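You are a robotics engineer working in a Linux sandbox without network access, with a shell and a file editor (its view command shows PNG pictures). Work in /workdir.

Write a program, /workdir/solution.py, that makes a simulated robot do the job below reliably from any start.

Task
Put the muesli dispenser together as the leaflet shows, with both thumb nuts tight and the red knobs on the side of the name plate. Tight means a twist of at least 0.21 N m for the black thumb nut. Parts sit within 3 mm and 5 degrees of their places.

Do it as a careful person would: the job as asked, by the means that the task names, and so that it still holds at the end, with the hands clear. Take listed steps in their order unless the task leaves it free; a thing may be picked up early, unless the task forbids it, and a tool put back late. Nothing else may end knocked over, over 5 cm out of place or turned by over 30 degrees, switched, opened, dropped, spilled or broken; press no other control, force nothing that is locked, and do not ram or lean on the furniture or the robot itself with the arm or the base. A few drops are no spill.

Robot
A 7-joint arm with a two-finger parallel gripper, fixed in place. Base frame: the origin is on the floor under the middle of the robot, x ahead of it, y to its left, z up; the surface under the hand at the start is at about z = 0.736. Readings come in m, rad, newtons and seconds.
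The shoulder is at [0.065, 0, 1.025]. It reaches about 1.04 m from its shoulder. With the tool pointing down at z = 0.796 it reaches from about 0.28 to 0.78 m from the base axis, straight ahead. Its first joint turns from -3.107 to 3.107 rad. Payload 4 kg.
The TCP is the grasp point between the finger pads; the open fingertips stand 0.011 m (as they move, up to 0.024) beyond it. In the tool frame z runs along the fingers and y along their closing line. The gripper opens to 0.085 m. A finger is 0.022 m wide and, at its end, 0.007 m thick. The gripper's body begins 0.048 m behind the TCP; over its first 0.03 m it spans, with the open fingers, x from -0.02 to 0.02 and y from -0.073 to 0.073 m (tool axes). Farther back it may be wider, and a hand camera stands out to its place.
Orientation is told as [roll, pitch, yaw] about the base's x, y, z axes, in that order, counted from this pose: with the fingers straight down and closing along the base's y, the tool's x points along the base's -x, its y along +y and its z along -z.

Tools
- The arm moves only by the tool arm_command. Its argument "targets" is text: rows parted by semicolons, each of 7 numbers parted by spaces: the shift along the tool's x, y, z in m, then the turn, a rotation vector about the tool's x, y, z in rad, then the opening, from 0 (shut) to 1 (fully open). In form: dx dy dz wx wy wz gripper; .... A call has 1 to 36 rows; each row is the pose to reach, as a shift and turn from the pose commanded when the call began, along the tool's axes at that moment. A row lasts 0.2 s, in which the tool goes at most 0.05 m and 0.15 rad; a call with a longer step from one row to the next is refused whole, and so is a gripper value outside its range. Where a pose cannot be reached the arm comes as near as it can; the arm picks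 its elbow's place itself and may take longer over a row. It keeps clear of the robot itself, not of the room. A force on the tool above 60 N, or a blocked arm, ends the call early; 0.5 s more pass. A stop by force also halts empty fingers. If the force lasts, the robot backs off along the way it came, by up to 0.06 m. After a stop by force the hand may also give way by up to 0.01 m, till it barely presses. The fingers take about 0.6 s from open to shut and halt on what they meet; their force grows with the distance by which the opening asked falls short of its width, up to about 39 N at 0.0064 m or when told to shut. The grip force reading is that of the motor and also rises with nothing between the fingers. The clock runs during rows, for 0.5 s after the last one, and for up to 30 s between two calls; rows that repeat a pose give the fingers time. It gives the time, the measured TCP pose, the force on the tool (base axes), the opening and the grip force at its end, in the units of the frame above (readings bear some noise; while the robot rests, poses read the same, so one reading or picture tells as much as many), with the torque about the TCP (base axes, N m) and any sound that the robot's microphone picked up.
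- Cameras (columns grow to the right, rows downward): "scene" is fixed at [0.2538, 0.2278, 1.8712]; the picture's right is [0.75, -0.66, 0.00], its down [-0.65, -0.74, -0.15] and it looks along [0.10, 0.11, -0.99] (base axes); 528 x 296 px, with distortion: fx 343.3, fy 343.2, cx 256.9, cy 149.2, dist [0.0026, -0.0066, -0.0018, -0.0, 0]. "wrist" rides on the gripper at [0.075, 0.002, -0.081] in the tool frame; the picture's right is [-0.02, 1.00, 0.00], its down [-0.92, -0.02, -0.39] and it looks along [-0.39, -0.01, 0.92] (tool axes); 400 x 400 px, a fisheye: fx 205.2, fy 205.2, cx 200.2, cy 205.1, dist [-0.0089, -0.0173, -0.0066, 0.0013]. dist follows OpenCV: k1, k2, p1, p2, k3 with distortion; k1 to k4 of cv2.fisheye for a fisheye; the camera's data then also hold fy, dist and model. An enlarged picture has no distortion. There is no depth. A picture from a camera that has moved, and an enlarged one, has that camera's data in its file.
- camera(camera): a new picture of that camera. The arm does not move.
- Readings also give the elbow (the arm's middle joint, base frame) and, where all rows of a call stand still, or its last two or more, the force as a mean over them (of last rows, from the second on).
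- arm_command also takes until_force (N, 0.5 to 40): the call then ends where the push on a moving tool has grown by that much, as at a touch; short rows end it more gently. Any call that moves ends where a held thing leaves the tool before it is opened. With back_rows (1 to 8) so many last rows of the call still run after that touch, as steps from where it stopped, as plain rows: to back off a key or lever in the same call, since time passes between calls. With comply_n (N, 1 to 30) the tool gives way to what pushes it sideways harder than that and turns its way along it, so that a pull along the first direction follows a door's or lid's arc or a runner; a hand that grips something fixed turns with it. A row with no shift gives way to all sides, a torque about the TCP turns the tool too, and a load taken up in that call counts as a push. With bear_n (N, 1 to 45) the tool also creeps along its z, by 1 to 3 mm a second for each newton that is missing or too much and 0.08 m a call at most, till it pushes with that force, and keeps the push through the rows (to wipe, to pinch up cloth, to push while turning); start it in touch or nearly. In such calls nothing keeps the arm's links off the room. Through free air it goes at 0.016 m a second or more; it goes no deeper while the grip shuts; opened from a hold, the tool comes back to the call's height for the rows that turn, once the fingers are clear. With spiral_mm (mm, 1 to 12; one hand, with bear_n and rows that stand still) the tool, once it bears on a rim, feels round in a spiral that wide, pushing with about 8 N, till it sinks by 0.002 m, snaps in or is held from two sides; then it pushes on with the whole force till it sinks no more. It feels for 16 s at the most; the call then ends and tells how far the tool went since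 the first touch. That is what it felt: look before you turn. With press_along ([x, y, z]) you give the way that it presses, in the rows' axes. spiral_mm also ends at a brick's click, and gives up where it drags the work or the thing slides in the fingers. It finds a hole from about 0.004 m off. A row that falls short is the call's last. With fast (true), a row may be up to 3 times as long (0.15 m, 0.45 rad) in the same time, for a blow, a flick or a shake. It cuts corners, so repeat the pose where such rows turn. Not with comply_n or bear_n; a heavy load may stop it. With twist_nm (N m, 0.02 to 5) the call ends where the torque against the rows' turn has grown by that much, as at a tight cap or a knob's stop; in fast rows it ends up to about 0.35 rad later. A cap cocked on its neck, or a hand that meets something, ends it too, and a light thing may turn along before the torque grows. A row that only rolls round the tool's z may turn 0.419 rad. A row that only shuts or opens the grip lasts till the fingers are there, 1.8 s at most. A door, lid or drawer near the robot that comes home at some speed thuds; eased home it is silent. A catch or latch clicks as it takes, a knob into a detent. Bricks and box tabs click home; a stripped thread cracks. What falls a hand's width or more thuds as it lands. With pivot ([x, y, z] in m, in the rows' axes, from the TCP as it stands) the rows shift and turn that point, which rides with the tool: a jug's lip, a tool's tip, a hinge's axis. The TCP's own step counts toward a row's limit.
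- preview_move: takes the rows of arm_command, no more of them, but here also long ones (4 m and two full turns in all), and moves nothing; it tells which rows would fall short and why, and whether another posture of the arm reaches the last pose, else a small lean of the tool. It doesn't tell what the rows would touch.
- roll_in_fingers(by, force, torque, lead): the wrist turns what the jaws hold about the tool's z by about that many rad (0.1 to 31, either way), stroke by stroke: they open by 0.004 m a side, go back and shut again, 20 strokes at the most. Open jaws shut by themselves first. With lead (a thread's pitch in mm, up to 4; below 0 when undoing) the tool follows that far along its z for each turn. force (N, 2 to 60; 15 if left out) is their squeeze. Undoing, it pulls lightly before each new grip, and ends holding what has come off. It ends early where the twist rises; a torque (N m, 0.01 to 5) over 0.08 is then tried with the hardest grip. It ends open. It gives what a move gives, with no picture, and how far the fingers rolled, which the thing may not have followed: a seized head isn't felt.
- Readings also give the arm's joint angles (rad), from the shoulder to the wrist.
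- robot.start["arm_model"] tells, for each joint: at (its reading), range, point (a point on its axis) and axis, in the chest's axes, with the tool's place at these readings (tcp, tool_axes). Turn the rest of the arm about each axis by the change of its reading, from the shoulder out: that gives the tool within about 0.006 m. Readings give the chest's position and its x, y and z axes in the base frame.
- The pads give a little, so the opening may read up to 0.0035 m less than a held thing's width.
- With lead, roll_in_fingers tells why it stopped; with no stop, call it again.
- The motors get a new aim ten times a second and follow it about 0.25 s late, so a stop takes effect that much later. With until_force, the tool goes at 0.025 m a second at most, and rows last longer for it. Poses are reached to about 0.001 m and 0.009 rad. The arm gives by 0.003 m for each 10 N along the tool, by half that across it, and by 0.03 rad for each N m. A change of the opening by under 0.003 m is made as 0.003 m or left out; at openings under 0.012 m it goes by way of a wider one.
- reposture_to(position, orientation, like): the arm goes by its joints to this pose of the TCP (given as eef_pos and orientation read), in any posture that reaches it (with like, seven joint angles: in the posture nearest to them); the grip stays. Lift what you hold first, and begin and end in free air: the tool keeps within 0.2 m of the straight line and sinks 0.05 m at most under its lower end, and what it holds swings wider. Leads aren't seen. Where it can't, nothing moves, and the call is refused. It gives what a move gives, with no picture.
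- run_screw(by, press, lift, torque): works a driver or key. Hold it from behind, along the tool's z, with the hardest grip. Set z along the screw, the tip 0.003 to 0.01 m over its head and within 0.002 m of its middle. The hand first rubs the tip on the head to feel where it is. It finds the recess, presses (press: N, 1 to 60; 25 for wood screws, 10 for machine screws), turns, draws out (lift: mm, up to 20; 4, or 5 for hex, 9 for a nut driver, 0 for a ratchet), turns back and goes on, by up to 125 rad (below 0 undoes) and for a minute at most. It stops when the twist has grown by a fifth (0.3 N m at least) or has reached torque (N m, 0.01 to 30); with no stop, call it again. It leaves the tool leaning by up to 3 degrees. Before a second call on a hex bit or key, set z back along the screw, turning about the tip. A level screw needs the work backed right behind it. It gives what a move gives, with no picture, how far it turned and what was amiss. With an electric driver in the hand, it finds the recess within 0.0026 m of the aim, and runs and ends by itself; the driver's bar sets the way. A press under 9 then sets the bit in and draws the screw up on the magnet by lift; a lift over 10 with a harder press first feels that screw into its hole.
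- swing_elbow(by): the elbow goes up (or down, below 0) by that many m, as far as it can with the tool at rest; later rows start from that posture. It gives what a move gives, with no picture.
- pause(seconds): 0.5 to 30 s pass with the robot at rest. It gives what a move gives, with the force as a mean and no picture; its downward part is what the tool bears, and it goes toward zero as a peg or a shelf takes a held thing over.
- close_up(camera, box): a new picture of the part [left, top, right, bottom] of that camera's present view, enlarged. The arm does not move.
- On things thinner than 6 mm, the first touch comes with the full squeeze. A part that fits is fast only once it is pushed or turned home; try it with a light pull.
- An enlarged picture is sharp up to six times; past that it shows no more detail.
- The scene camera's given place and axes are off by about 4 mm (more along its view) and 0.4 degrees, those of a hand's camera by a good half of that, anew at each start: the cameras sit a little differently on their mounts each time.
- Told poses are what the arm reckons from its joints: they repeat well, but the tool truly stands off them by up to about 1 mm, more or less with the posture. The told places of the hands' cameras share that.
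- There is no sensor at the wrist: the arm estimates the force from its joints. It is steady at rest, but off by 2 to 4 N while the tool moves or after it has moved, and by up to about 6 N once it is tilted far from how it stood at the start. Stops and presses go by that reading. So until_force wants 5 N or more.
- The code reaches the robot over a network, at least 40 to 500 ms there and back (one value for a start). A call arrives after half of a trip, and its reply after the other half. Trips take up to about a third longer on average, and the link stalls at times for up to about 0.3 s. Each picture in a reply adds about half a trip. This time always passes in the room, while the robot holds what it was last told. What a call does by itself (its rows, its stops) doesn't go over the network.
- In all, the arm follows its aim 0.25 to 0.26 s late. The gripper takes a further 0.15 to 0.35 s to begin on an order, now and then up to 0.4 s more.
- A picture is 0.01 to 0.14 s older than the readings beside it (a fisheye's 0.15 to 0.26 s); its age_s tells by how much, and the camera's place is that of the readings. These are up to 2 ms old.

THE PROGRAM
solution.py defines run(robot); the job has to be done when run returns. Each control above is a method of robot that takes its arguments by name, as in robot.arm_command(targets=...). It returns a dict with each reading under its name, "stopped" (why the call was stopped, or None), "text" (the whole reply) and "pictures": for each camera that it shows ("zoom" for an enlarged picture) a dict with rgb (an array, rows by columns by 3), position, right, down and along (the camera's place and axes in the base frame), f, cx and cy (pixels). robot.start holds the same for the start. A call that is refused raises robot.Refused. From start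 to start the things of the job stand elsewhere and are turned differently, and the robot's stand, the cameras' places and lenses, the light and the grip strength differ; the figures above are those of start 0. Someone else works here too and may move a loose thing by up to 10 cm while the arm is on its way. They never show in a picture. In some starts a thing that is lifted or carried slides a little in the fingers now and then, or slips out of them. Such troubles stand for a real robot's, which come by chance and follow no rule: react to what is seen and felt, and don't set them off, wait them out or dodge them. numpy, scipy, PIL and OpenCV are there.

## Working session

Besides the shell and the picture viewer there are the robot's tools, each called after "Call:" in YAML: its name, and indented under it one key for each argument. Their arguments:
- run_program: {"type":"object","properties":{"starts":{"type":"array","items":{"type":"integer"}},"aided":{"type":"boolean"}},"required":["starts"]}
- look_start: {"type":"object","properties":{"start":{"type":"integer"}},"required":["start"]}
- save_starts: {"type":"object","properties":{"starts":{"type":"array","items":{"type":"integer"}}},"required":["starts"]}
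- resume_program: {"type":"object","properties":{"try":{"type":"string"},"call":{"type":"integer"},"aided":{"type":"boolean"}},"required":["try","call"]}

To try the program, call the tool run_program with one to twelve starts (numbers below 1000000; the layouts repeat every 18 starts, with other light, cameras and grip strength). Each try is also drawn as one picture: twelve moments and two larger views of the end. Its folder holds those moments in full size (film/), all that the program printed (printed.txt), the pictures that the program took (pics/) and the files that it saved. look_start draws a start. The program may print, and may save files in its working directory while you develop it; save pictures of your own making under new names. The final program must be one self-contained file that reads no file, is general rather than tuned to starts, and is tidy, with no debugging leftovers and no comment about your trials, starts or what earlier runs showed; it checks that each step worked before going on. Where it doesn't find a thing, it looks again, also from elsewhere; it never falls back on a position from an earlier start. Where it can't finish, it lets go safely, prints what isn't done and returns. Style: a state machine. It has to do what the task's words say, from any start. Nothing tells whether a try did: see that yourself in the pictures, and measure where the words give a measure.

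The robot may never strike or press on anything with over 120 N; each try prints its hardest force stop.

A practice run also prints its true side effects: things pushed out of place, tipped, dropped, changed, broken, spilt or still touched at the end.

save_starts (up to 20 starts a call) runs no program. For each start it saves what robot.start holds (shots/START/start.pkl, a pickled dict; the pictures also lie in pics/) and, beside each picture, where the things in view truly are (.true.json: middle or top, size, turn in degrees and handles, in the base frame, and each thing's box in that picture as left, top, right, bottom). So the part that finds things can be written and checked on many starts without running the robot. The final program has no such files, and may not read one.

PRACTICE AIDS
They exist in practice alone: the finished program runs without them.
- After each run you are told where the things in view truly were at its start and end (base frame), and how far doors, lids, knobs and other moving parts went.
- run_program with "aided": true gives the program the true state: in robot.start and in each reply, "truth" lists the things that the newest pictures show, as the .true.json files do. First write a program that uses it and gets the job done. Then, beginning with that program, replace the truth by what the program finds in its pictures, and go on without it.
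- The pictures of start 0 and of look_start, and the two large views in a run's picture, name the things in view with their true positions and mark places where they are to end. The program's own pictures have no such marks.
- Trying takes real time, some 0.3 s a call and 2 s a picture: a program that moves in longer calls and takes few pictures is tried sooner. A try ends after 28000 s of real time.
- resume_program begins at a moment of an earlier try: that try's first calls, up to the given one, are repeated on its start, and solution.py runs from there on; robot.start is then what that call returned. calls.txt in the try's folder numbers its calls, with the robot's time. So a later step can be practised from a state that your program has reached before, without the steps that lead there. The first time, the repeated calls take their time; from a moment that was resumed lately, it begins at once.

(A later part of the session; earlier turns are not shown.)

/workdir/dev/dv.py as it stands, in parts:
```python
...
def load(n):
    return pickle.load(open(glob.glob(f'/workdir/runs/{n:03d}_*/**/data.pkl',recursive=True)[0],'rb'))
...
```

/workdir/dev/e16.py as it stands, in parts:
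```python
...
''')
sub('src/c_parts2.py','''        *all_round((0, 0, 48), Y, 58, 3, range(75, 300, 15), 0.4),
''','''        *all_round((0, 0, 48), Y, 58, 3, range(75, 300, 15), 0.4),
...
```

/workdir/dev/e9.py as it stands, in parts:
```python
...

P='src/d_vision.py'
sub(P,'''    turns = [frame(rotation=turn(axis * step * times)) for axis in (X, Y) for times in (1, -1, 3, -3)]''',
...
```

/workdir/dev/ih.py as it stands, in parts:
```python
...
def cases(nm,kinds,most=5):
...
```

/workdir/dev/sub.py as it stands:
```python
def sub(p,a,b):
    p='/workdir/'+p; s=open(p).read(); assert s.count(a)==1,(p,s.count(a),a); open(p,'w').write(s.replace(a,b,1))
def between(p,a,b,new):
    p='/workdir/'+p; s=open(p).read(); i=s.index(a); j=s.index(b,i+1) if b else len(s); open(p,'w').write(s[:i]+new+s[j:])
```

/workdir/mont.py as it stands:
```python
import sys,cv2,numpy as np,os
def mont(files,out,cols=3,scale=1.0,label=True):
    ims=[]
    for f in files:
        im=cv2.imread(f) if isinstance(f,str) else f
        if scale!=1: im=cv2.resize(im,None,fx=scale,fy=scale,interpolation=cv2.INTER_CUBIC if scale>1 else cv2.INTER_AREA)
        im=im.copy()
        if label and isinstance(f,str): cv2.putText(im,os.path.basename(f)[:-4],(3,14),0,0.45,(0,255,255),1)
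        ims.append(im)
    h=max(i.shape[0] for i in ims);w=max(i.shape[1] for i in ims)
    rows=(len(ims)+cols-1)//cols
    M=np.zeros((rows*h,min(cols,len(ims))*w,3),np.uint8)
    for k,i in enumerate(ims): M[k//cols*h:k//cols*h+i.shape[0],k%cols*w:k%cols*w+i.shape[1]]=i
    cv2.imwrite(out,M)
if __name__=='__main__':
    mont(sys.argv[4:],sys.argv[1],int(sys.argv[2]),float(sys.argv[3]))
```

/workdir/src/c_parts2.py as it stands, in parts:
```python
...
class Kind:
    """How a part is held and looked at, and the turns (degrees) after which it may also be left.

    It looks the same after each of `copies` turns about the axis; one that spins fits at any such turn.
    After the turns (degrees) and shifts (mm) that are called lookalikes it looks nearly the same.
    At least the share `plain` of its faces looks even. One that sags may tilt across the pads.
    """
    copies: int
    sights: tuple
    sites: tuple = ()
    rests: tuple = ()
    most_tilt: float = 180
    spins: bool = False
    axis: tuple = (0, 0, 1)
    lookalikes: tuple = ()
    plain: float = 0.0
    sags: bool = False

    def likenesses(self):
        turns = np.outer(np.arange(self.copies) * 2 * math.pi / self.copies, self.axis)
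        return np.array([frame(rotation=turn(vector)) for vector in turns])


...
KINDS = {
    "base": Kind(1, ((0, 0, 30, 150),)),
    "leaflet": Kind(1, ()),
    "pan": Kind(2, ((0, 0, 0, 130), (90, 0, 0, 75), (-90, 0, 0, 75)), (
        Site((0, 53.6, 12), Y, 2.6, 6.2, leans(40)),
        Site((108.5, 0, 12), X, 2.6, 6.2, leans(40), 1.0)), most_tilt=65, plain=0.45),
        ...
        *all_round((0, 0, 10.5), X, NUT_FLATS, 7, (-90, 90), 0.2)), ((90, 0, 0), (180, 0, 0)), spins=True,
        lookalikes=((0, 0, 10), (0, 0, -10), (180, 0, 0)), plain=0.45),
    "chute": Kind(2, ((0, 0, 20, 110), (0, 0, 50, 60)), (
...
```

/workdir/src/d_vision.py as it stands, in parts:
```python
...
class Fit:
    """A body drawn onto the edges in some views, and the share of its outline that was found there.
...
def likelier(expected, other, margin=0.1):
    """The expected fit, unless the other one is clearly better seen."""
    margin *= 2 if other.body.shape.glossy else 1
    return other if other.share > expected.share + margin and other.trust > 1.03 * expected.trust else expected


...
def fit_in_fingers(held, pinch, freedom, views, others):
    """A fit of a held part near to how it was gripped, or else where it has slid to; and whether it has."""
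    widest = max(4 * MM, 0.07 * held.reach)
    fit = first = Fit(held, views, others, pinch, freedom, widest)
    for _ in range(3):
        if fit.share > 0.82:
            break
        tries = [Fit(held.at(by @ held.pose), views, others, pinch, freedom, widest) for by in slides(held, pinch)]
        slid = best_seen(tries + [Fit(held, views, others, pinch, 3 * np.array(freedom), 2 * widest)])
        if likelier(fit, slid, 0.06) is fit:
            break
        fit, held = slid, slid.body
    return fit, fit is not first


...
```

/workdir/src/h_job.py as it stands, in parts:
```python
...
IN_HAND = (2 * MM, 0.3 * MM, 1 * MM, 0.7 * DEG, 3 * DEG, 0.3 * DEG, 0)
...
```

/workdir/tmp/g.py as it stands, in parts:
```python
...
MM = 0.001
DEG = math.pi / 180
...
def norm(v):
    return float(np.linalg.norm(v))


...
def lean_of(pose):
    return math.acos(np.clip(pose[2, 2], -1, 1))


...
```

```bash
cd /workdir && cat > dev/nuth2.py <<'E'
from lib import *
from ih import stand_of,cases
out=[]
FR=dict(a=IN_HAND,b=(1.5*MM,0.3*MM,0.7*MM,0.5*DEG,1*DEG,0.3*DEG,0),c=(1*MM,0.3*MM,0.5*MM,0.3*DEG,0.5*DEG,0.3*DEG,0))
for nm in sys.argv[2:]:
    try:
        for tag,V,held,pinch,others,t in cases(nm,['nut'],4):
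            row=[nm,tag,(held.centre-t['centre'])*1e3,lean_of(held.pose)/DEG,t['tilt']]
            for k,fr in FR.items():
                f=Fit(held,V,others,pinch,fr,4*MM)
                row.append((f.share,*((f.body.centre-t['centre'])*1e3),lean_of(f.body.pose)/DEG-t['tilt']))
            out.append(row)
    except Exception as ex: print(nm,'ERR',ex)
pickle.dump(out,open(f'../tmp/{sys.argv[1]}.pkl','wb'))
E
cd dev && (timeout 550 python3 nuth2.py na $(cd ../runs; ls -d 020_* 018_*) & timeout 550 python3 nuth2.py nb $(cd ../runs; ls -d 022_* 019_*) ; wait); python3 - <<'E'
import pickle,numpy as np
np.set_printoptions(suppress=True,precision=1,linewidth=200)
o=pickle.load(open('../tmp/na.pkl','rb'))+pickle.load(open('../tmp/nb.pkl','rb'))
print(len(o))
e=np.array([r[2] for r in o]); print('prior xy',np.percentile(np.hypot(e[:,0],e[:,1]),[50,90,99,100]),'z',np.percentile(abs(e[:,2]),[50,90,99,100]),'tilt',np.percentile([abs(r[3]-r[4]) for r in o],[50,90,99,100]))
for k in range(3):
    a=np.array([r[5+k] for r in o]); print(k,'share',np.percentile(a[:,0]*10,[0,1,10,50]),'xy',np.percentile(np.hypot(a[:,1],a[:,2]),[50,90,99,100]),'z',np.percentile(abs(a[:,3]),[50,90,99,100]),'tilt',np.percentile(abs(a[:,4]),[50,90,99,100]))
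for r in o:
    if np.linalg.norm(r[2])>2.2 or abs(r[3]-r[4])>2.5 or max(np.linalg.norm(x[1:4]) for x in r[5:])>2.2: print(r[0][:3],r[1],r[2],round(r[3]-r[4],1),*[np.array(x) for x in r[5:]])
E
```

```text
267
prior xy [0.7 1.2 2.1 2.7] z [0.4 0.9 1.8 2.8] tilt [0.3 0.6 5.9 7.8]
0 share [6.  6.5 8.8 9.7] xy [0.7 1.3 1.9 1.9] z [0.4 1.  2.3 2.9] tilt [0.3 0.8 2.6 5.1]
1 share [6.  6.2 8.7 9.7] xy [0.7 1.3 1.9 2.2] z [0.4 1.  1.7 2. ] tilt [0.3 0.7 4.9 7.4]
2 share [5.3 6.2 8.7 9.7] xy [0.7 1.3 1.9 2.2] z [0.4 0.9 1.6 1.8] tilt [0.2 0.7 5.8 7.6]
018 133 c369 lift [-2.6 -0.6 -0.8] -0.8 [ 1.  -1.8  0.1 -1.5 -0.2] [ 1.  -1.9  0.  -1.2 -0.8] [ 1.  -1.9  0.  -1.  -0.8]
018 133 c375 align [-0.8  2.2 -0.3] 0.1 [ 1.  -0.5  1.2 -0.8 -0.7] [ 1.  -0.5  1.3 -0.5 -0.1] [ 0.9 -0.5  1.3 -0.3  0. ]
018 143 c196 align [ 0.6 -0.8 -2.3] 0.1 [ 0.9  0.1  0.7 -1.4  0.2] [ 0.9  0.1  0.8 -1.5  0.3] [ 0.9  0.   0.9 -1.7  0.2]
020 163 c279 align [ 0.2  1.  -0.8] -0.8 [ 0.8 -0.9 -0.8 -2.6  3. ] [ 0.8 -0.6  0.  -1.4 -0.9] [ 0.8 -0.5  0.1 -1.2 -0.8]
020 163 c282 align [ 1.   0.5 -1. ] -0.4 [ 0.8  0.1 -0.9 -2.8 -3.2] [ 0.8  0.3 -0.4 -1.7 -0.3] [ 0.8  0.3 -0.4 -1.5 -0.3]
020 163 c289 align [ 0.4  0.1 -1.1] 0.1 [ 0.8 -1.2  1.5 -2.9 -5.1] [ 0.7 -0.5  1.  -1.5 -0.1] [ 0.7 -0.5  1.  -1.5  0.1]
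020 170 c199 align [-1.2  1.4 -0.3] -5.9 [ 0.8  0.3  0.7 -0.1 -1.5] [ 0.6  0.4  0.5  0.  -4.8] [ 0.5  0.   0.9 -0.4 -5.9]
020 174 c198 align [-0.3 -0.1 -2.5] -0.4 [ 1.  -1.2 -0.4 -0.9  0.2] [ 1.  -1.3 -0.6 -1.1  0.2] [ 1.  -1.4 -0.7 -1.4 -0.1]
020 174 c201 align [-0.  -0.2 -2.8] -0.4 [ 1.  -1.  -0.6 -1.3 -0.7] [ 1.  -1.1 -0.8 -1.5 -0.7] [ 1.  -1.2 -0.9 -1.7 -0.6]
020 178 c189 align [ 0.1  0.5 -1.6] -0.3 [ 0.9 -1.3  1.2 -0.8 -0.4] [ 0.9 -1.4  1.3 -1.  -0.4] [ 0.9 -1.5  1.3 -1.1 -0.4]
019 147 c268 lift [-0.5 -0.8 -0.9] 7.8 [ 0.9  0.2 -0.1  0.1  1.2] [ 0.7  0.3 -0.1  0.4  7.4] [ 0.7  0.2 -0.3 -0.1  7.6]
019 147 c271 align [-1.3 -0.9 -1. ] 5.9 [ 0.9 -0.6 -0.4 -0.1 -0.8] [ 0.7 -0.5 -0.3  0.2  5.5] [ 0.7 -0.7 -0.5 -0.2  5.8]
019 147 c274 align [-1.5 -0.8 -1.5] 5.9 [ 0.9 -1.1 -0.4 -1.3  0. ] [ 0.7 -1.4 -0.6 -1.7  5.2] [ 0.7 -1.3 -0.4 -1.5  5.8]
019 148 c309 align [-0.2  1.7 -0.3] 1.0 [ 1.   0.1  1.9 -0.1 -0.4] [ 1.  -0.2  2.2 -0.5 -0.3] [ 0.9 -0.2  2.2 -0.5  0.7]
022 187 c417 lift [-2.4 -0.1 -0.6] -0.9 [ 0.9 -0.1  0.4  0.5 -0.3] [ 0.9 -0.2  0.4  0.6 -0.7] [ 0.9 -0.2  0.4  0.7 -0.9]
022 187 c426 align [ 0.7 -1.6 -1.4] -0.8 [ 1.  -0.3  0.6 -0.6 -1.8] [ 0.9 -0.2  0.5 -0.4 -1.1] [ 0.9 -0.2  0.5 -0.2 -0.9]
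022 193 c292 align [-0.3 -1.3  0.1] -4.2 [ 0.7  0.4 -0.  -0.3 -0.9] [ 0.6  0.4  0.2 -0.4 -4.2] [ 0.5  0.2 -0.5  0.2 -4.2]
```

```bash
cd /workdir && grep -n glossy src/*.py | cut -c1-150; cat > dev/e21.py <<'E'
from sub import *
sub('src/d_vision.py','''    fit = first = Fit(held, views, others, pinch, freedom, widest)
    for _ in range(3):
        if fit.share > 0.82:
            break
''','''    fit = first = Fit(held, views, others, pinch, freedom, widest)
    if held.shape.glossy:
        # Glare hides true edges and adds false ones, so it takes more to show that such a part has moved.
        fit = first = likelier(Fit(held, views, others, pinch, np.array(freedom) / 3, widest), fit, 0.06)
    for _ in range(3):
        if fit.share > (0.58 if held.shape.glossy else 0.82):
            break
''')
E
(cd dev && python3 e21.py) && sed -i 's/^            for k,fr in FR.items():/            for k in "a":/; s/f=Fit(held,V,others,pinch,fr,4\*MM)/f=fit_in_fingers(held,pinch,IN_HAND,V,others)[0]/' dev/nuth2.py && cd dev && (timeout 550 python3 nuth2.py na $(cd ../runs; ls -d 020_* 018_*) & timeout 550 python3 nuth2.py nb $(cd ../runs; ls -d 022_* 019_*) ; wait); cat > nuth3.py <<'E'
import pickle,numpy as np
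np.set_printoptions(suppress=True,precision=1,linewidth=200)
o=pickle.load(open('../tmp/na.pkl','rb'))+pickle.load(open('../tmp/nb.pkl','rb'))
for k in range(1):
    a=np.array([r[5+k] for r in o]); print(k,'share',np.percentile(a[:,0]*10,[0,1,10,50]),'xy',np.percentile(np.hypot(a[:,1],a[:,2]),[50,90,99,100]),'z',np.percentile(abs(a[:,3]),[50,90,99,100]),'tilt',np.percentile(abs(a[:,4]),[50,90,99,100]))
for r in o:
    if np.linalg.norm(r[2])>2.2 or abs(r[3]-r[4])>2.5 or max(np.linalg.norm(x[1:4]) for x in r[5:])>2.2 or abs(r[5][4])>2: print(r[0][:3],r[1],r[2],round(r[3]-r[4],1),*[np.array(x) for x in r[5:]])
E
python3 nuth3.py
```

```text
src/b_shape.py:46:    def __init__(self, spacing, blur=0.75, glossy=False, openings=((0, 0),)):
src/b_shape.py:47:        self.spacing, self.blur, self.glossy, self.openings = spacing, blur, glossy, openings
src/c_parts.py:36:    shape = Shape(7, blur=2.0, glossy=True)
src/d_vision.py:116:        if shape.glossy:
src/d_vision.py:148:            # A glossy thing is full of glints; the last strong edge before the plain ground is its rim.
src/d_vision.py:234:    margin *= 2 if other.body.shape.glossy else 1
src/h_job.py:671:        """A glossy part shows too little from one side."""
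src/h_job.py:672:        return self.accept if self.seen_home() and not self.part.shape.glossy else self.inspect
0 share [6.  6.5 8.9 9.7] xy [0.7 1.4 2.1 2.6] z [0.4 1.  4.4 5.6] tilt [ 0.3  0.8  9.2 11.8]
018 133 c369 lift [-2.6 -0.6 -0.8] -0.8 [ 1.  -1.8  0.1 -1.5 -0.2]
018 133 c375 align [-0.8  2.2 -0.3] 0.1 [ 1.  -0.5  1.2 -0.8 -0.7]
018 143 c196 align [ 0.6 -0.8 -2.3] 0.1 [ 0.9  0.1  0.7 -1.4  0.2]
020 163 c279 align [ 0.2  1.  -0.8] -0.8 [ 0.9 -1.3 -1.8 -4.2  7.8]
020 163 c282 align [ 1.   0.5 -1. ] -0.4 [ 0.9 -0.3 -1.7 -4.7 -8.9]
020 163 c289 align [ 0.4  0.1 -1.1] 0.1 [ 0.9 -1.6  1.7 -3.8 -8.6]
020 170 c199 align [-1.2  1.4 -0.3] -5.9 [ 0.8  0.3  0.7 -0.1 -1.5]
020 174 c198 align [-0.3 -0.1 -2.5] -0.4 [ 1.  -1.2 -0.4 -0.9  0.2]
020 174 c201 align [-0.  -0.2 -2.8] -0.4 [ 1.  -1.  -0.6 -1.3 -0.7]
019 147 c268 lift [-0.5 -0.8 -0.9] 7.8 [ 0.9  0.2 -0.1  0.1  1.2]
019 147 c271 align [-1.3 -0.9 -1. ] 5.9 [ 0.9 -0.6 -0.4 -0.1 -0.8]
019 147 c274 align [-1.5 -0.8 -1.5] 5.9 [ 0.9 -1.1 -0.4 -1.3  0. ]
022 181 c350 align [-0.1 -0.9 -0.9] -0.2 [  1.   -0.8  -2.5  -5.6 -11.8]
022 181 c358 align [-0.1  0.2 -0.4] 0.1 [  1.   -1.5   1.1  -5.1 -11.8]
022 187 c417 lift [-2.4 -0.1 -0.6] -0.9 [ 0.9 -0.1  0.4  0.5 -0.3]
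022 187 c426 align [ 0.7 -1.6 -1.4] -0.8 [ 1.  -0.3  0.6 -0.6 -1.8]
022 192 c295 align [-0.5  0.2 -0.7] 0.2 [ 1.  -1.8  0.4 -3.6 -9.7]
022 192 c302 align [ 0.4  0.8 -0.1] 1.6 [ 1.   0.3  2.1 -2.5 -8.8]
022 193 c292 align [-0.3 -1.3  0.1] -4.2 [ 0.7  0.4 -0.  -0.3 -0.9]
022 194 c253 lift [-0.5  0.3  0.6] -0.4 [ 0.9 -0.   0.2  0.3 -2.3]
```

```bash
cd /workdir && grep -n -A18 "^def fit_in_fingers" src/d_vision.py; cat dev/e21.py | head -5; ls -la dev/e2*.py
```

```text
246:def fit_in_fingers(held, pinch, freedom, views, others):
247-    """A fit of a held part near to how it was gripped, or else where it has slid to; and whether it has."""
248-    widest = max(4 * MM, 0.07 * held.reach)
249-    fit = first = Fit(held, views, others, pinch, freedom, widest)
250-    if held.shape.glossy:
251-        # Glare hides true edges and adds false ones, so it takes more to show that such a part has moved.
252-        fit = first = likelier(Fit(held, views, others, pinch, np.array(freedom) / 3, widest), fit, 0.06)
253-    for _ in range(3):
254-        if fit.share > (0.58 if held.shape.glossy else 0.82):
255-            break
256-        tries = [Fit(held.at(by @ held.pose), views, others, pinch, freedom, widest) for by in slides(held, pinch)]
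257-        slid = best_seen(tries + [Fit(held, views, others, pinch, 3 * np.array(freedom), 2 * widest)])
258-        if likelier(fit, slid, 0.06) is fit:
259-            break
260-        fit, held = slid, slid.body
261-    return fit, fit is not first
262-
263-
264-def calibrate(lens, bodies, views, others):
from sub import *
sub('src/d_vision.py','''    fit = first = Fit(held, views, others, pinch, freedom, widest)
    for _ in range(3):
        if fit.share > 0.82:
            break
-rw-r--r-- 1 agent agent 2103 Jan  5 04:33 dev/e2.py
-rw-r--r-- 1 agent agent 2304 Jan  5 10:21 dev/e20.py
-rw-r--r-- 1 agent agent  601 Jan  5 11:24 dev/e21.py
```

```bash
cd /workdir && cat > dev/e22.py <<'E'
from sub import *
sub('src/d_vision.py','''    widest = max(4 * MM, 0.07 * held.reach)
    fit = first = Fit(held, views, others, pinch, freedom, widest)
    if held.shape.glossy:
''','''    widest, glares = max(4 * MM, 0.07 * held.reach), KINDS[held.kind].glares
    fit = first = Fit(held, views, others, pinch, freedom, widest)
    if glares:
''')
sub('src/d_vision.py','(0.58 if held.shape.glossy else 0.82)','(0.58 if glares else 0.82)')
sub('src/c_parts2.py','''One that sags may tilt across the pads.
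''','''One that sags may tilt across the pads.
    The dark faces of one that glares may show as bright as what is behind them.
''')
sub('src/c_parts2.py','''    sags: bool = False
''','''    sags: bool = False
    glares: bool = False
''')
sub('src/c_parts2.py','(180, 0, 0)), plain=0.45),','(180, 0, 0)), plain=0.45, glares=True),')
E
cd dev && python3 e22.py && (timeout 550 python3 nuth2.py na $(cd ../runs; ls -d 020_* 018_*) & timeout 550 python3 nuth2.py nb $(cd ../runs; ls -d 022_* 019_*) ; wait); python3 nuth3.py
```

```text
0 share [6.  6.5 8.7 9.7] xy [0.7 1.3 1.9 2. ] z [0.4 0.9 2.1 2.9] tilt [0.3 0.7 1.8 5.1]
018 133 c369 lift [-2.6 -0.6 -0.8] -0.8 [ 1.  -1.8  0.1 -1.5 -0.2]
018 133 c375 align [-0.8  2.2 -0.3] 0.1 [ 1.  -0.5  1.2 -0.8 -0.7]
018 143 c196 align [ 0.6 -0.8 -2.3] 0.1 [ 0.8 -0.2  0.9 -1.8  0.2]
020 163 c282 align [ 1.   0.5 -1. ] -0.4 [ 0.8  0.1 -0.9 -2.8 -3.2]
020 163 c289 align [ 0.4  0.1 -1.1] 0.1 [ 0.8 -1.2  1.5 -2.9 -5.1]
020 170 c199 align [-1.2  1.4 -0.3] -5.9 [ 0.8  0.3  0.7 -0.1 -1.5]
020 174 c198 align [-0.3 -0.1 -2.5] -0.4 [ 1.  -1.2 -0.4 -0.9  0.2]
020 174 c201 align [-0.  -0.2 -2.8] -0.4 [ 0.9 -1.4 -1.3 -2.2 -0.6]
020 178 c189 align [ 0.1  0.5 -1.6] -0.3 [ 0.9 -1.5  1.3 -1.1 -0.4]
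019 147 c268 lift [-0.5 -0.8 -0.9] 7.8 [ 0.9  0.2 -0.1  0.1  1.2]
019 147 c271 align [-1.3 -0.9 -1. ] 5.9 [ 0.9 -0.6 -0.4 -0.1 -0.8]
019 147 c274 align [-1.5 -0.8 -1.5] 5.9 [ 0.9 -1.1 -0.4 -1.3  0. ]
022 187 c417 lift [-2.4 -0.1 -0.6] -0.9 [ 0.9 -0.2  0.3  0.7 -0.9]
022 187 c426 align [ 0.7 -1.6 -1.4] -0.8 [ 0.9 -0.1  0.4 -0.2 -0.7]
022 193 c292 align [-0.3 -1.3  0.1] -4.2 [ 0.7  0.4 -0.  -0.3 -0.9]
022 194 c253 lift [-0.5  0.3  0.6] -0.4 [ 0.9 -0.   0.2  0.3 -2.3]
```

```bash
cd /workdir && sed -i 's|np.array(freedom) / 3, widest), fit, 0.06)|np.array(freedom) / 3, widest), fit)|' src/d_vision.py && cat src/a_geom.py src/e_search.py
```

```text
import copy
import functools
import itertools
import math
from dataclasses import dataclass

import cv2
import numpy as np
from scipy.spatial import ConvexHull
from scipy.spatial.transform import Rotation

MM = 0.001
DEG = math.pi / 180
UP = np.array([0.0, 0.0, 1.0])


# ------------------------------------------------------------------ geometry

def unit(v):
    v = np.asarray(v, float)
    return v / np.maximum(np.linalg.norm(v, axis=-1, keepdims=True), 1e-12)


def norm(v):
    return float(np.linalg.norm(v))


def wrap(angle, period=2 * math.pi):
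    return (angle + period / 2) % period - period / 2


def turn(vector):
    """Rotation matrix of a rotation vector."""
    return cv2.Rodrigues(np.asarray(vector, float))[0]


def turn_vector(matrix):
    return Rotation.from_matrix(matrix).as_rotvec()


def frame(position=(0, 0, 0), rotation=None):
    pose = np.eye(4)
    pose[:3, 3] = position
    if rotation is not None:
        pose[:3, :3] = rotation
    return pose


def upright(position, yaw=0.0):
    return frame(position, turn(UP * yaw))


def inverse(pose):
    return np.linalg.inv(pose)


def carry(pose, points):
    """Points given in a frame, told in that frame's parent."""
    return np.asarray(points, float) @ pose[:3, :3].T + pose[:3, 3]


def shifted(pose, shift):
    return frame(pose[:3, 3] + shift, pose[:3, :3])


def raised(pose, height):
    return shifted(pose, UP * height)


def swung(pose, point, angle):
    """The pose turned about the vertical through a point."""
    return upright(point, angle) @ shifted(pose, -point)


def yaw_of(pose):
    return math.atan2(pose[1, 0] - pose[0, 1], pose[0, 0] + pose[1, 1])


def lean_of(pose):
    return math.acos(np.clip(pose[2, 2], -1, 1))


def shortest_turn(start, end):
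    """Rotation vector that takes one direction into another."""
    axis = np.cross(start, end) + (1e-11, 0, 0)
    return unit(axis) * math.atan2(norm(axis), np.dot(start, end))


def gap_between(a, b):
    """Distance and angle between two poses."""
    return norm(a[:3, 3] - b[:3, 3]), norm(turn_vector(a[:3, :3].T @ b[:3, :3]))


def blend(a, b, share):
    spin = turn_vector(a[:3, :3].T @ b[:3, :3])
    return frame(a[:3, 3] + share * (b[:3, 3] - a[:3, 3]), a[:3, :3] @ turn(spin * share))



# -------------------------------------------------------------------- search

CELL, LAYER, BINS, CHART_BYTES = 2.5 * MM, 6 * MM, 16, 70e6


def edge_channels(image):
    """Edge strength by direction: toward lighter, toward redder, and of either sign."""
    light = image.mean(2) + 25
    redness = (image[..., 0] - image[..., 1:].mean(2)) / light
    off = wrap(np.arange(256) * 2 * math.pi / 256 - np.arange(BINS)[:, None] * 2 * math.pi / BINS)
    lobes = np.clip(1.5 - np.abs(off) / (18 * DEG), 0, 1).astype(np.float32)
    either = lobes.reshape(2, BINS // 2, -1).max(0)
    for field, half, directions in ((np.log(light), 0.25, lobes), (redness, 0.1, lobes), (np.log(light), 0.06, either)):
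        size, angle = cv2.cartToPolar(*[cv2.Sobel(field, cv2.CV_32F, dx, 1 - dx, scale=0.25) for dx in (1, 0)])
        size, angle = np.maximum(size - 0.03, 0), (angle * 128 / math.pi).astype(int) % 256
        for lobe in directions:
            channel = (lobe[angle] * (255 * size / (size + half))).astype(np.uint8)
            yield cv2.GaussianBlur(cv2.dilate(channel, np.ones((3, 3))), (0, 0), 1.0)


class Sheet:
    """The edges in a view, redrawn as if the camera looked straight down."""

    def __init__(self, view, table):
        self.eye = view.pose[:3, 3]
        self.step = CELL / 2 / (self.eye[2] - table)
        corners = view.rays(np.array([(0, 0), (1, 0), (0, 1), (1, 1)]) * view.limits)
        corners = np.clip(corners[:, :2] / np.maximum(-corners[:, 2:], 0.1), -1, 1)
        self.low = corners.min(0)
        across = np.stack(np.meshgrid(*[np.arange(a, b + self.step, self.step)
                                        for a, b in zip(self.low, corners.max(0))]), -1)
        pixels = view.project(self.eye + np.dstack([across, -np.ones(across.shape[:2])]))[0]
        sparse = pixels[::4, ::4]
        free = view.first_hits(sparse.reshape(-1, 2), [view.hand])[1].reshape(sparse.shape[:2]) != HAND
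        free = cv2.resize(cv2.erode(free.astype(np.uint8), np.ones((5, 5))), pixels.shape[1::-1])
        weight = (free * view.shows(pixels) * np.exp(-(across ** 2).sum(2) / 0.12)).astype(np.float32)
        shrink = functools.partial(cv2.resize, dsize=None, fx=0.7, fy=0.7)
        self.weight, self.channels = shrink(weight), np.array(list(map(shrink, edge_channels(view.colours(pixels)))))
        self.low, self.step = self.low + 0.2 * self.step, self.step / 0.7


class Chart:
    """Edges over a part of the table, gathered from several views for any height."""

    def __init__(self, sheets, table, middle, radius):
        self.sheets, self.table, self.layers = sheets, table, {}
        self.axes = [np.arange(value - radius, value + radius, CELL) for value in middle[:2]]
        self.cells = len(self.axes[1]), len(self.axes[0])

    def layer(self, number, channel):
        """One channel at one height. They are made eight at a time, and the oldest are dropped."""
        key = number, channel // 8
        if key not in self.layers:
            if len(self.layers) * 8 * math.prod(self.cells) > CHART_BYTES:
                del self.layers[next(iter(self.layers))]
            total, weights = np.zeros((8, *self.cells), np.float32), np.full(self.cells, 1e-9, np.float32)
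            for sheet in self.sheets:
                drop = max(sheet.eye[2] - self.table - number * LAYER, 0.01)
                x, y = [np.rint(((axis - eye) / drop - low) / sheet.step).astype(int)
                        for axis, eye, low in zip(self.axes, sheet.eye, sheet.low)]
                rows = slice(*np.searchsorted(y, (0, sheet.weight.shape[0])))
                columns = slice(*np.searchsorted(x, (0, sheet.weight.shape[1])))
                weight = sheet.weight[y[rows]][:, x[columns]]
                total[:, rows, columns] += sheet.channels[8 * key[1]:][:8, y[rows]][:, :, x[columns]] * weight
                weights[rows, columns] += weight
            self.layers[key] = (total / weights).astype(np.uint8)
        self.layers[key] = self.layers.pop(key)
        return self.layers[key][channel % 8]

    def scores(self, points, bins, lighter, redder):
        """For each cell, how well edge points agree with the chart when set off from that cell."""
        signed = (bins + BINS // 2 * (lighter + redder < 0)) % BINS
        channels = np.where(lighter != 0, signed, np.where(redder != 0, BINS + signed, 2 * BINS + bins % (BINS // 2)))
        total, (height, width) = np.zeros(self.cells, np.uint16), self.cells
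        for (x, y, z), channel in zip(np.rint(points / (CELL, CELL, LAYER)).astype(int), channels):
            if abs(x) < width and abs(y) < height:
                total[max(-y, 0):height - y, max(-x, 0):width - x] += \
                    self.layer(z, channel)[max(y, 0):height + y, max(x, 0):width + x]
        return total / np.float32(255 * len(points))

    def places(self, body, count, taken=(), anywhere=0, yaws=None, heights=(0.0,)):
        """For each height the likeliest places, with their scores, of a body that is given resting at the origin.

        So many of them lie beside the bodies that have taken some of the table, and so many more anywhere.
        """
        above = {"rgb": np.zeros((600, 600, 3)), "position": 2 * UP, "right": (1, 0, 0), "down": (0, -1, 0),
                 "along": -UP, "f": 2000, "cx": 300, "cy": 300}
        outline = Outline(View(above, Lens("above", above), hand_at(frame(9 * UP), 0)), body, [])
        points = body.point(outline.local)
        pick = np.flatnonzero(points[:, 2] < (0.09 if body.kind == "leaflet" else 0.15))
        pick = np.random.default_rng(0).permutation(pick)
        pick = pick[np.argsort(np.arange(len(pick)) / (1 + 2 * np.abs(outline.lighter + outline.redder)[pick]))][:90]
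        angles = np.arctan2(-outline.normals[pick, 1], outline.normals[pick, 0])
        found = []
        for height in heights:
            best, best_yaw = np.zeros(self.cells, np.float32), np.zeros(self.cells, np.float32)
            for yaw in yaws_for(body) if yaws is None else yaws:
                bins = np.rint((angles + yaw) * BINS / (2 * math.pi)).astype(int)
                scores = self.scores(carry(upright(UP * height, yaw), points[pick]), bins,
                                     outline.lighter[pick], outline.redder[pick])
                best_yaw[scores > best] = yaw
                best = np.maximum(best, scores)
            for number in range(anywhere + count):
                for other in taken if number == anywhere else ():
                    cells = (other.corners()[:, :2] - (self.axes[0][0], self.axes[1][0])) / CELL
                    cv2.fillConvexPoly(best, cv2.convexHull(cells.astype(np.int32)), 0)
                row, column = np.unravel_index(best.argmax(), best.shape)
                pose = upright((self.axes[0][column], self.axes[1][row], self.table + height), best_yaw[row, column])
                found.append((float(best[row, column]), body.at(pose @ body.pose)))
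                cv2.circle(best, (int(column), int(row)), 4 + 3 * max(number - anywhere - 1, 0), 0, -1)
        return found


ON_TABLE = (5 * MM, 5 * MM, 0.3 * MM, 0, 0, 0.1, 0)
LOOSE = (5 * MM, 5 * MM, 6 * MM, 0.12, 0.12, 0.12, 0)
SEATED = (1 * MM, 1 * MM, 0.3 * MM, 0.2 * DEG, 0.2 * DEG, 1 * DEG, 0)
SEEN, SURE = 0.5, 0.72


def resting(body, turn_by=(0, 0, 0)):
    """The body after that turn (degrees), lying over the origin."""
    body = body.at(frame(rotation=turn(np.array(turn_by) * DEG)))
    return body.at(shifted(body.pose, (*-body.centre[:2], -body.bottom)))


def rest_poses(body):
    return [resting(body, turn_by) for turn_by in ((0, 0, 0), *KINDS[body.kind].rests)]


def lookalikes(body):
    about = body.seat(body.shape.centre)
    changes = [frame(np.array(change[3:] or (0, 0, 0)) * MM, turn(np.array(change[:3]) * DEG))
               for change in KINDS[body.kind].lookalikes]
    return [body] + [body.at(about @ change @ inverse(about) @ body.pose) for change in changes]


def tilted_poses(body):
    """The body in all the tilts in which it may lean on something."""
    kind, step = KINDS[body.kind], np.clip(1.2 / body.reach, 9, 22.5)
    span = 360 / kind.copies if kind.axis[2] else 360
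    return [resting(body, (tilt * math.cos(side), tilt * math.sin(side), 0))
            for tilt in np.arange(step, kind.most_tilt, step)
            for side in np.linspace(0, span * DEG, math.ceil(span * math.sin(tilt * DEG) / step), endpoint=False)]


def nearest_views(views, body, count):
    skin = body.skin()[::5]
    views = [view for view in views if view.shows(view.project(skin)[0]).mean() > 0.25]
    return sorted(views, key=lambda view: norm((view.pose[:3, 3] - body.centre)[:2]))[:count]


def yaws_for(body):
    """Turns about the vertical that are worth telling apart."""
    kind = KINDS[body.kind]
    copies = kind.copies if abs(body.pose[2, :3] @ kind.axis) > 0.99 else 1
    if copies > 4:
        return [0.0]
    return np.arange(0, 2 * math.pi / copies, 2 * CELL / np.linalg.norm(body.corners()[:, :2], axis=1).max())


def plainness(body, views, others):
    """The share of a body's faces that the views show as even and in the colour of their paint."""
    agree = [False] * 10
    for outline in outlines_of(body, views, others, 1 * MM):
        view = outline.view
        edges, depth = view.project(body.point(outline.local))
        step = max(view.focal / np.median(depth) * MM, 1)
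        corners = view.project(body.corners())[0]
        pixels = np.stack(np.meshgrid(*np.linspace(corners.min(0), corners.max(0), 24).T), -1).reshape(-1, 2)
        own, paint = view.first_hits(pixels, [body])
        inside = view.shows(pixels) & (own < view.first_hits(pixels, others + [view.hand])[0])
        inside &= np.linalg.norm(pixels[:, None] - edges, axis=2).min(1) > 2.5 * step
        colours = view.colours(pixels[:, None] + circle(1.5 * step, 4))
        light = colours.mean(2) + 25
        red, green, blue = ((colours.mean(1) + 10) / (view.lens.ground + 10)).T
        painted = ((red > 1.4 * blue) == (paint == RED)) & ((paint != DARK) | (green < 0.75))
        agree.extend((painted & (np.ptp(light, axis=1) < 0.2 * light.mean(1)))[inside])
    return np.mean(agree)


def propped(body, others, table):
    """Whether a body lies on one of the others, or leans on one with its foot on the table."""
    if body.bottom < table + 0.02:
        return clearance(body, others) < 8 * MM
    return any(clearance(body.at(raised(body.pose, -drop * MM)), others) < 1 * MM for drop in (4, 8, 12))


def best_fits(places, views, others, freedom=ON_TABLE, most=7):
    """The likeliest free places of a body tried against the views: the fits that hold, with their merits."""
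    widest = 8 * MM if freedom == LOOSE else 5 * MM
    table = min([other.bottom for other in others], default=0)
    places = (place for place in sorted(places, key=lambda place: -place[0])
              if place[0] > 0.2 and clearance(place[1], others) > -6 * MM
              and (freedom != LOOSE or propped(place[1], others, table)))
    fits = []
    for score, body in itertools.islice(places, most):
        chosen = nearest_views(views, body, 4 if body.reach < 0.16 else 6)
        fit = Fit(body, chosen, others, frame(body.centre), freedom, widest, 2 * MM)
        sunk = freedom == LOOSE and fit.body.bottom < table - 5 * MM
        if fit.share > SEEN and not sunk and plainness(fit.body, chosen, others) >= KINDS[body.kind].plain:
            fit.share -= 0.2 * (len(chosen) == 1)
            fits.append((score + fit.share, fit))
    return fits


def best_body(places, views, others, freedom):
    fits = best_fits(places, views, others, freedom, 3)
    return max(fits, key=lambda pair: pair[0])[1].body if fits else None


def share_seen(body, views, others):
    """How much of a body's outline the views show about where it is thought to be."""
    return Fit(body, views, others, body.pose, SEATED, 2.5 * MM, 1.5 * MM).share
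```

```bash
cd /workdir && cat src/g_plan.py
```

```text
# ------------------------------------------------------------------ planning

HOVER, APPROACH, OVERVIEW, CRUISE = 0.025, 0.06, 0.15, 0.17
MOST_LEAN, HALF_PAD = 68 * DEG, 0.011
CLOCKWISE, LEAST_SWING = -1, 1.2


class Grip:
    """The tool's pose in a part's frame, with the width held and the opening before and after.

    Once shut, a grip has no slant.
    """

    def __init__(self, site, lean, slant, side, size):
        scale, lean = size * MM, lean * DEG
        point, approach = np.array(site.point) * scale, np.array(site.approach, float)
        along, closing = turn(site.closing * lean) @ approach, side * site.closing
        self.width = site.width * scale
        self.gape = min(self.width + 2 * site.margin * MM, FULL_OPENING)
        # The square end of the pad is set over the point so that its leading corner just uses the room.
        pad = point - approach * (HALF_PAD * (math.cos(lean) + abs(math.sin(lean))) - site.room * scale)
        pad -= 0.6 * HALF_PAD * (along - approach * math.cos(lean))
        axes = np.column_stack([np.cross(closing, along), closing, along])
        square = frame(pad - along * (fingertip(self.width) - HALF_PAD), axes)
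        self.pinch = frame(carry(inverse(square), point))
        self.pose = square @ self.pinch @ frame(rotation=turn(X * slant * DEG)) @ inverse(self.pinch)
        self.shut = Grip(site, lean / DEG, 0, side, size) if slant else self
        self.cost = site.cost + (site.far_side_cost if side < 0 else 0) + 0.03 * abs(slant)
        self.wall = -approach @ axes if site.width < 4 else None

    def drawn_off(self, tool, distance):
        """The tool taken off the part: along a thin wall, or else as near to straight up as the fingers allow."""
        way = way_up(tool) if self.wall is None else tool[:3, :3] @ self.wall
        return raised(shifted(tool, way * min(distance, APPROACH)), max(distance - APPROACH, 0))


def grips_for(kind, size):
    """The grips in which only the pads meet the part; those on a thin wall are free by their sites."""
    part = Body(kind, SHAPES[kind], frame(), size)
    grips = [Grip(site, *way, size) for site in KINDS[kind].sites for way in itertools.product(site.leans, site.slants, SIDES)]
    return [grip for grip in grips
            if grip.wall is not None or clearance(hand_at(grip.shut.pose, grip.width + 4 * MM), [part]) > 0.5 * MM]


def awkwardness(tools):
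    """A cost for a tool that leans, that closes on a slant or that has its camera underneath."""
    camera, slant, lean = tools[..., 2, 0], np.abs(tools[..., 2, 1]), np.arccos(np.clip(-tools[..., 2, 2], -1, 1))
    return np.where(lean < MOST_LEAN, 0.5 * lean + slant + 0.4 * np.maximum(-camera, 0), np.inf)


def ranked(grips, kind, *poses):
    """The grips that come from above where a part is taken and where it is left, each with its least cost, cheapest first."""
    likes = KINDS[kind].likenesses()
    costs = [grip.cost + sum(awkwardness(pose @ likes @ hold.pose).min() for pose, hold in zip(poses, (grip, grip.shut)))
             for grip in grips]
    return [(costs[k], grips[k]) for k in np.argsort(costs) if costs[k] < math.inf]


def way_up(tool):
    """The steepest direction along the pads."""
    return unit(UP - tool[2, 1] * tool[:3, 1] - 0.01 * tool[:3, 2])


class Room:
    """What stands on the table, and which poses and ways are free for the arm."""

    def __init__(self, table):
        self.table = table
        self.stand = self.leaflet = None
        self.loose = []
        self.known_top = np.zeros((0, 2))

    def note_top(self):
        """The table reaches at least as far as the things that stand on it."""
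        feet = np.vstack([self.known_top] + [body.corners()[:, :2] for body in self.bodies()])
        self.known_top = cv2.convexHull(feet.astype(np.float32))[:, 0]

    def rests(self, part):
        """Whether a part lies on the table in one of its steady ways."""
        ups = np.array([(rest.pose @ KINDS[part.kind].likenesses())[:, 2, :3] for rest in rest_poses(part)])
        return abs(part.bottom - self.table) < 3 * MM and (ups @ part.pose[2, :3]).max() > math.cos(1 * DEG)

    def bodies(self, but=None):
        return [body for body in (self.stand, self.leaflet, *self.loose) if body is not None and body is not but]

    def free_space(self, tool, opening, obstacles, load=None, limit=0.02):
        """How near the arm, and a load given in the tool's frame, come to the obstacles."""
        least = limit
        for body in [hand_at(tool, opening)] + ([load.at(tool @ load.pose)] if load else []):
            if body.bottom < self.table + 0.5 * MM:
                return 0.0
            least = clearance(body, obstacles, least)
        spheres = arm_spheres(tool)
        return min([least] + [body.distance_to(spheres, least + 0.055) - 0.055 for body in obstacles])

    def admits(self, tool, opening, part=None):
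        """Whether the hand can still get to a pose that was planned as free."""
        return strain(tool) < math.inf and self.free_space(tool, opening, self.bodies(but=part), limit=1 * MM) > -1 * MM

    def lets_swing(self, tool, direction, opening, obstacles):
        """Whether a hand that swings about a stud may go on into this pose."""
        return (strain(tool) < 0.6 and direction * polar_of(tool)[5] < 1.6
                and self.free_space(tool, opening, obstacles, limit=2 * MM) >= 0)

    def stance(self, grip, part, rise, obstacles, bound=math.inf):
        """The cheapest of a part's like poses for this grip, with the way in from above: (cost, pose)."""
        options = []
        threads = part.kind == "nut" and abs(np.abs(self.stand.local(part.position)) - (POST_X, 0, STUD_TOP)).max() < 10
        swings = CLOCKWISE * np.linspace(LEAST_SWING, 0, 4) if threads else ()
        for pose in part.pose @ KINDS[part.kind].likenesses():
            tool = pose @ grip.pose
            if awkwardness(tool) < bound:
                cost = max(strain(tool), strain(raised(tool, rise))) + awkwardness(tool) + 0.03 * abs(polar_of(tool)[5])
                options.append((cost, pose))
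        best = (bound, None)
        for cost, pose in sorted(options, key=lambda option: option[0]):
            if cost >= best[0]:
                break
            tool = pose @ grip.pose
            space = self.free_space(tool, grip.width, obstacles, limit=0.012)
            for height in np.linspace(0, max(rise + HOVER, APPROACH), 4):
                if space > 1 * MM:
                    space = self.free_space(grip.drawn_off(tool, height), grip.gape, obstacles, limit=space)
            cost += 50 * (0.012 - space)
            if space > 1 * MM and cost < best[0] and all(
                    self.lets_swing(swung(tool, part.position, swing), CLOCKWISE, grip.gape, obstacles) for swing in swings):
                best = (cost, pose)
        return best if best[1] is not None else (math.inf, None)

    def transfer(self, part, goal, rise, grips, bound=math.inf):
        """The best of the grips to take a part to a goal pose: (cost, grip, pose taken, pose left), or None."""
        obstacles, best = self.bodies(but=part), None
        for least, grip in ranked(grips, part.kind, part.pose, goal):
            if least >= bound:
                break
            take, taken = self.stance(grip, part, APPROACH, obstacles, bound - grip.cost)
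            if taken is not None:
                leave, left = self.stance(grip.shut, part.at(goal), rise, obstacles, bound - grip.cost - take)
                if left is not None:
                    bound = grip.cost + take + leave
                    best = (bound, grip, taken, left)
        return best

    def workable(self, part, rise, ranking, obstacles, most):
        """The first few of the ranked grips that the arm can take on a part where it is."""
        fitting = (grip for _, grip in ranking if self.stance(grip, part, rise, obstacles)[1] is not None)
        return list(itertools.islice(fitting, most))

    def spots(self, part):
        """The roomiest places for a part, on the stretch of table where things were seen standing."""
        low, high, least = self.known_top.min(0), self.known_top.max(0), min(part.reach, 0.055)
        rated = []
        for x, y in itertools.product(*[np.arange(a, b, 0.02) for a, b in zip(low, high)]):
            spot, inside = np.array([x, y, self.table]), cv2.pointPolygonTest(self.known_top, (x, y), True)
            if inside > 0.04 and 0.33 < norm((spot - SHOULDER)[:2]) < 0.68:
                column = spot + np.outer((0.005, 0.05, 0.1, 0.15), UP)
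                space = min(body.distance_to(column, 0.14) for body in self.bodies(but=part))
                if space > least:
                    rated.append((min(space, inside + 0.05) - 0.03 * norm(spot - part.position), spot))
        chosen = []
        for _, spot in sorted(rated, key=lambda pair: -pair[0]):
            if all(norm(spot - other) > 0.08 for other in chosen):
                chosen.append(spot)
        return chosen[:5]

    def standings(self, part, rest):
        """For each free spot, the ways round in which a part can lie there in the given pose of rest."""
        yaws = [0.0] if len(yaws_for(rest)) == 1 else np.arange(0, 2 * math.pi, 30 * DEG)
        for spot in self.spots(part):
            poses = [upright(spot, yaw) @ rest.pose for yaw in yaws]
            ways = [part.at(pose) for pose in poses if all(
                clearance(part.at(raised(pose, height)), self.bodies(but=part)) > 8 * MM for height in (0, 0.05, 0.12))]
            if ways:
                yield ways

    def route(self, start, goal, opening, load):
        """Legs of poses that lead up, across and down to the goal, or None."""
        obstacles = self.bodies()
        first, last = polar_of(start), polar_of(goal)

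        def leg(a, b):
            count = 2 + int(max(np.abs(b - a) * (35, 50, 50, 12, 12, 8)))
            return [within_reach(pose_of(polar)) for polar in np.linspace(a, b, count)]

        def space_on(poses, limit):
            for pose in poses:
                limit = self.free_space(pose, opening, obstacles, load, limit) if limit > 0 else limit
            return limit

        def lowest(pose):
            bodies = [hand_at(pose, opening)] + ([load.at(pose @ load.pose)] if load else [])
            return min(body.bottom for body in bodies)

        direct = leg(first, last)
        at_ends, near = space_on([start, goal], 0.025), gap_between(start, goal)[0] < 0.05
        if near or min(map(lowest, direct)) > self.table + CRUISE:
            if space_on(direct, 0.025) > (0.8 * max(at_ends, 0) if near else 0.024):
                return [direct]
        floor = self.table + CRUISE + max(pose[2, 3] - lowest(pose) for pose in direct)
        best = (0.0, None)
        for height in floor + np.arange(0, 0.36, 0.04):
            for drawn_in in (0, 0.1):
                over = [np.array([*end[:2], max(end[2], height), *end[3:]]) for end in (first, last)]
                inner = [end - (0, min(drawn_in, max(end[1] - 0.36, 0)), 0, 0, 0, 0) for end in over]
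                corners = [first, over[0], *inner, over[1], last]
                legs = [leg(a, b) for a, b in zip(corners, corners[1:])]
                space = space_on(legs[1] + legs[2] + legs[3], 0.024) / 3
                if space > best[0]:
                    space = space_on(legs[0][1:] + legs[4][:-1], space)
                if space > best[0] + 0.5 * MM:
                    best = (space, legs)
                if space > 0.007:
                    return legs
        return best[1]
```

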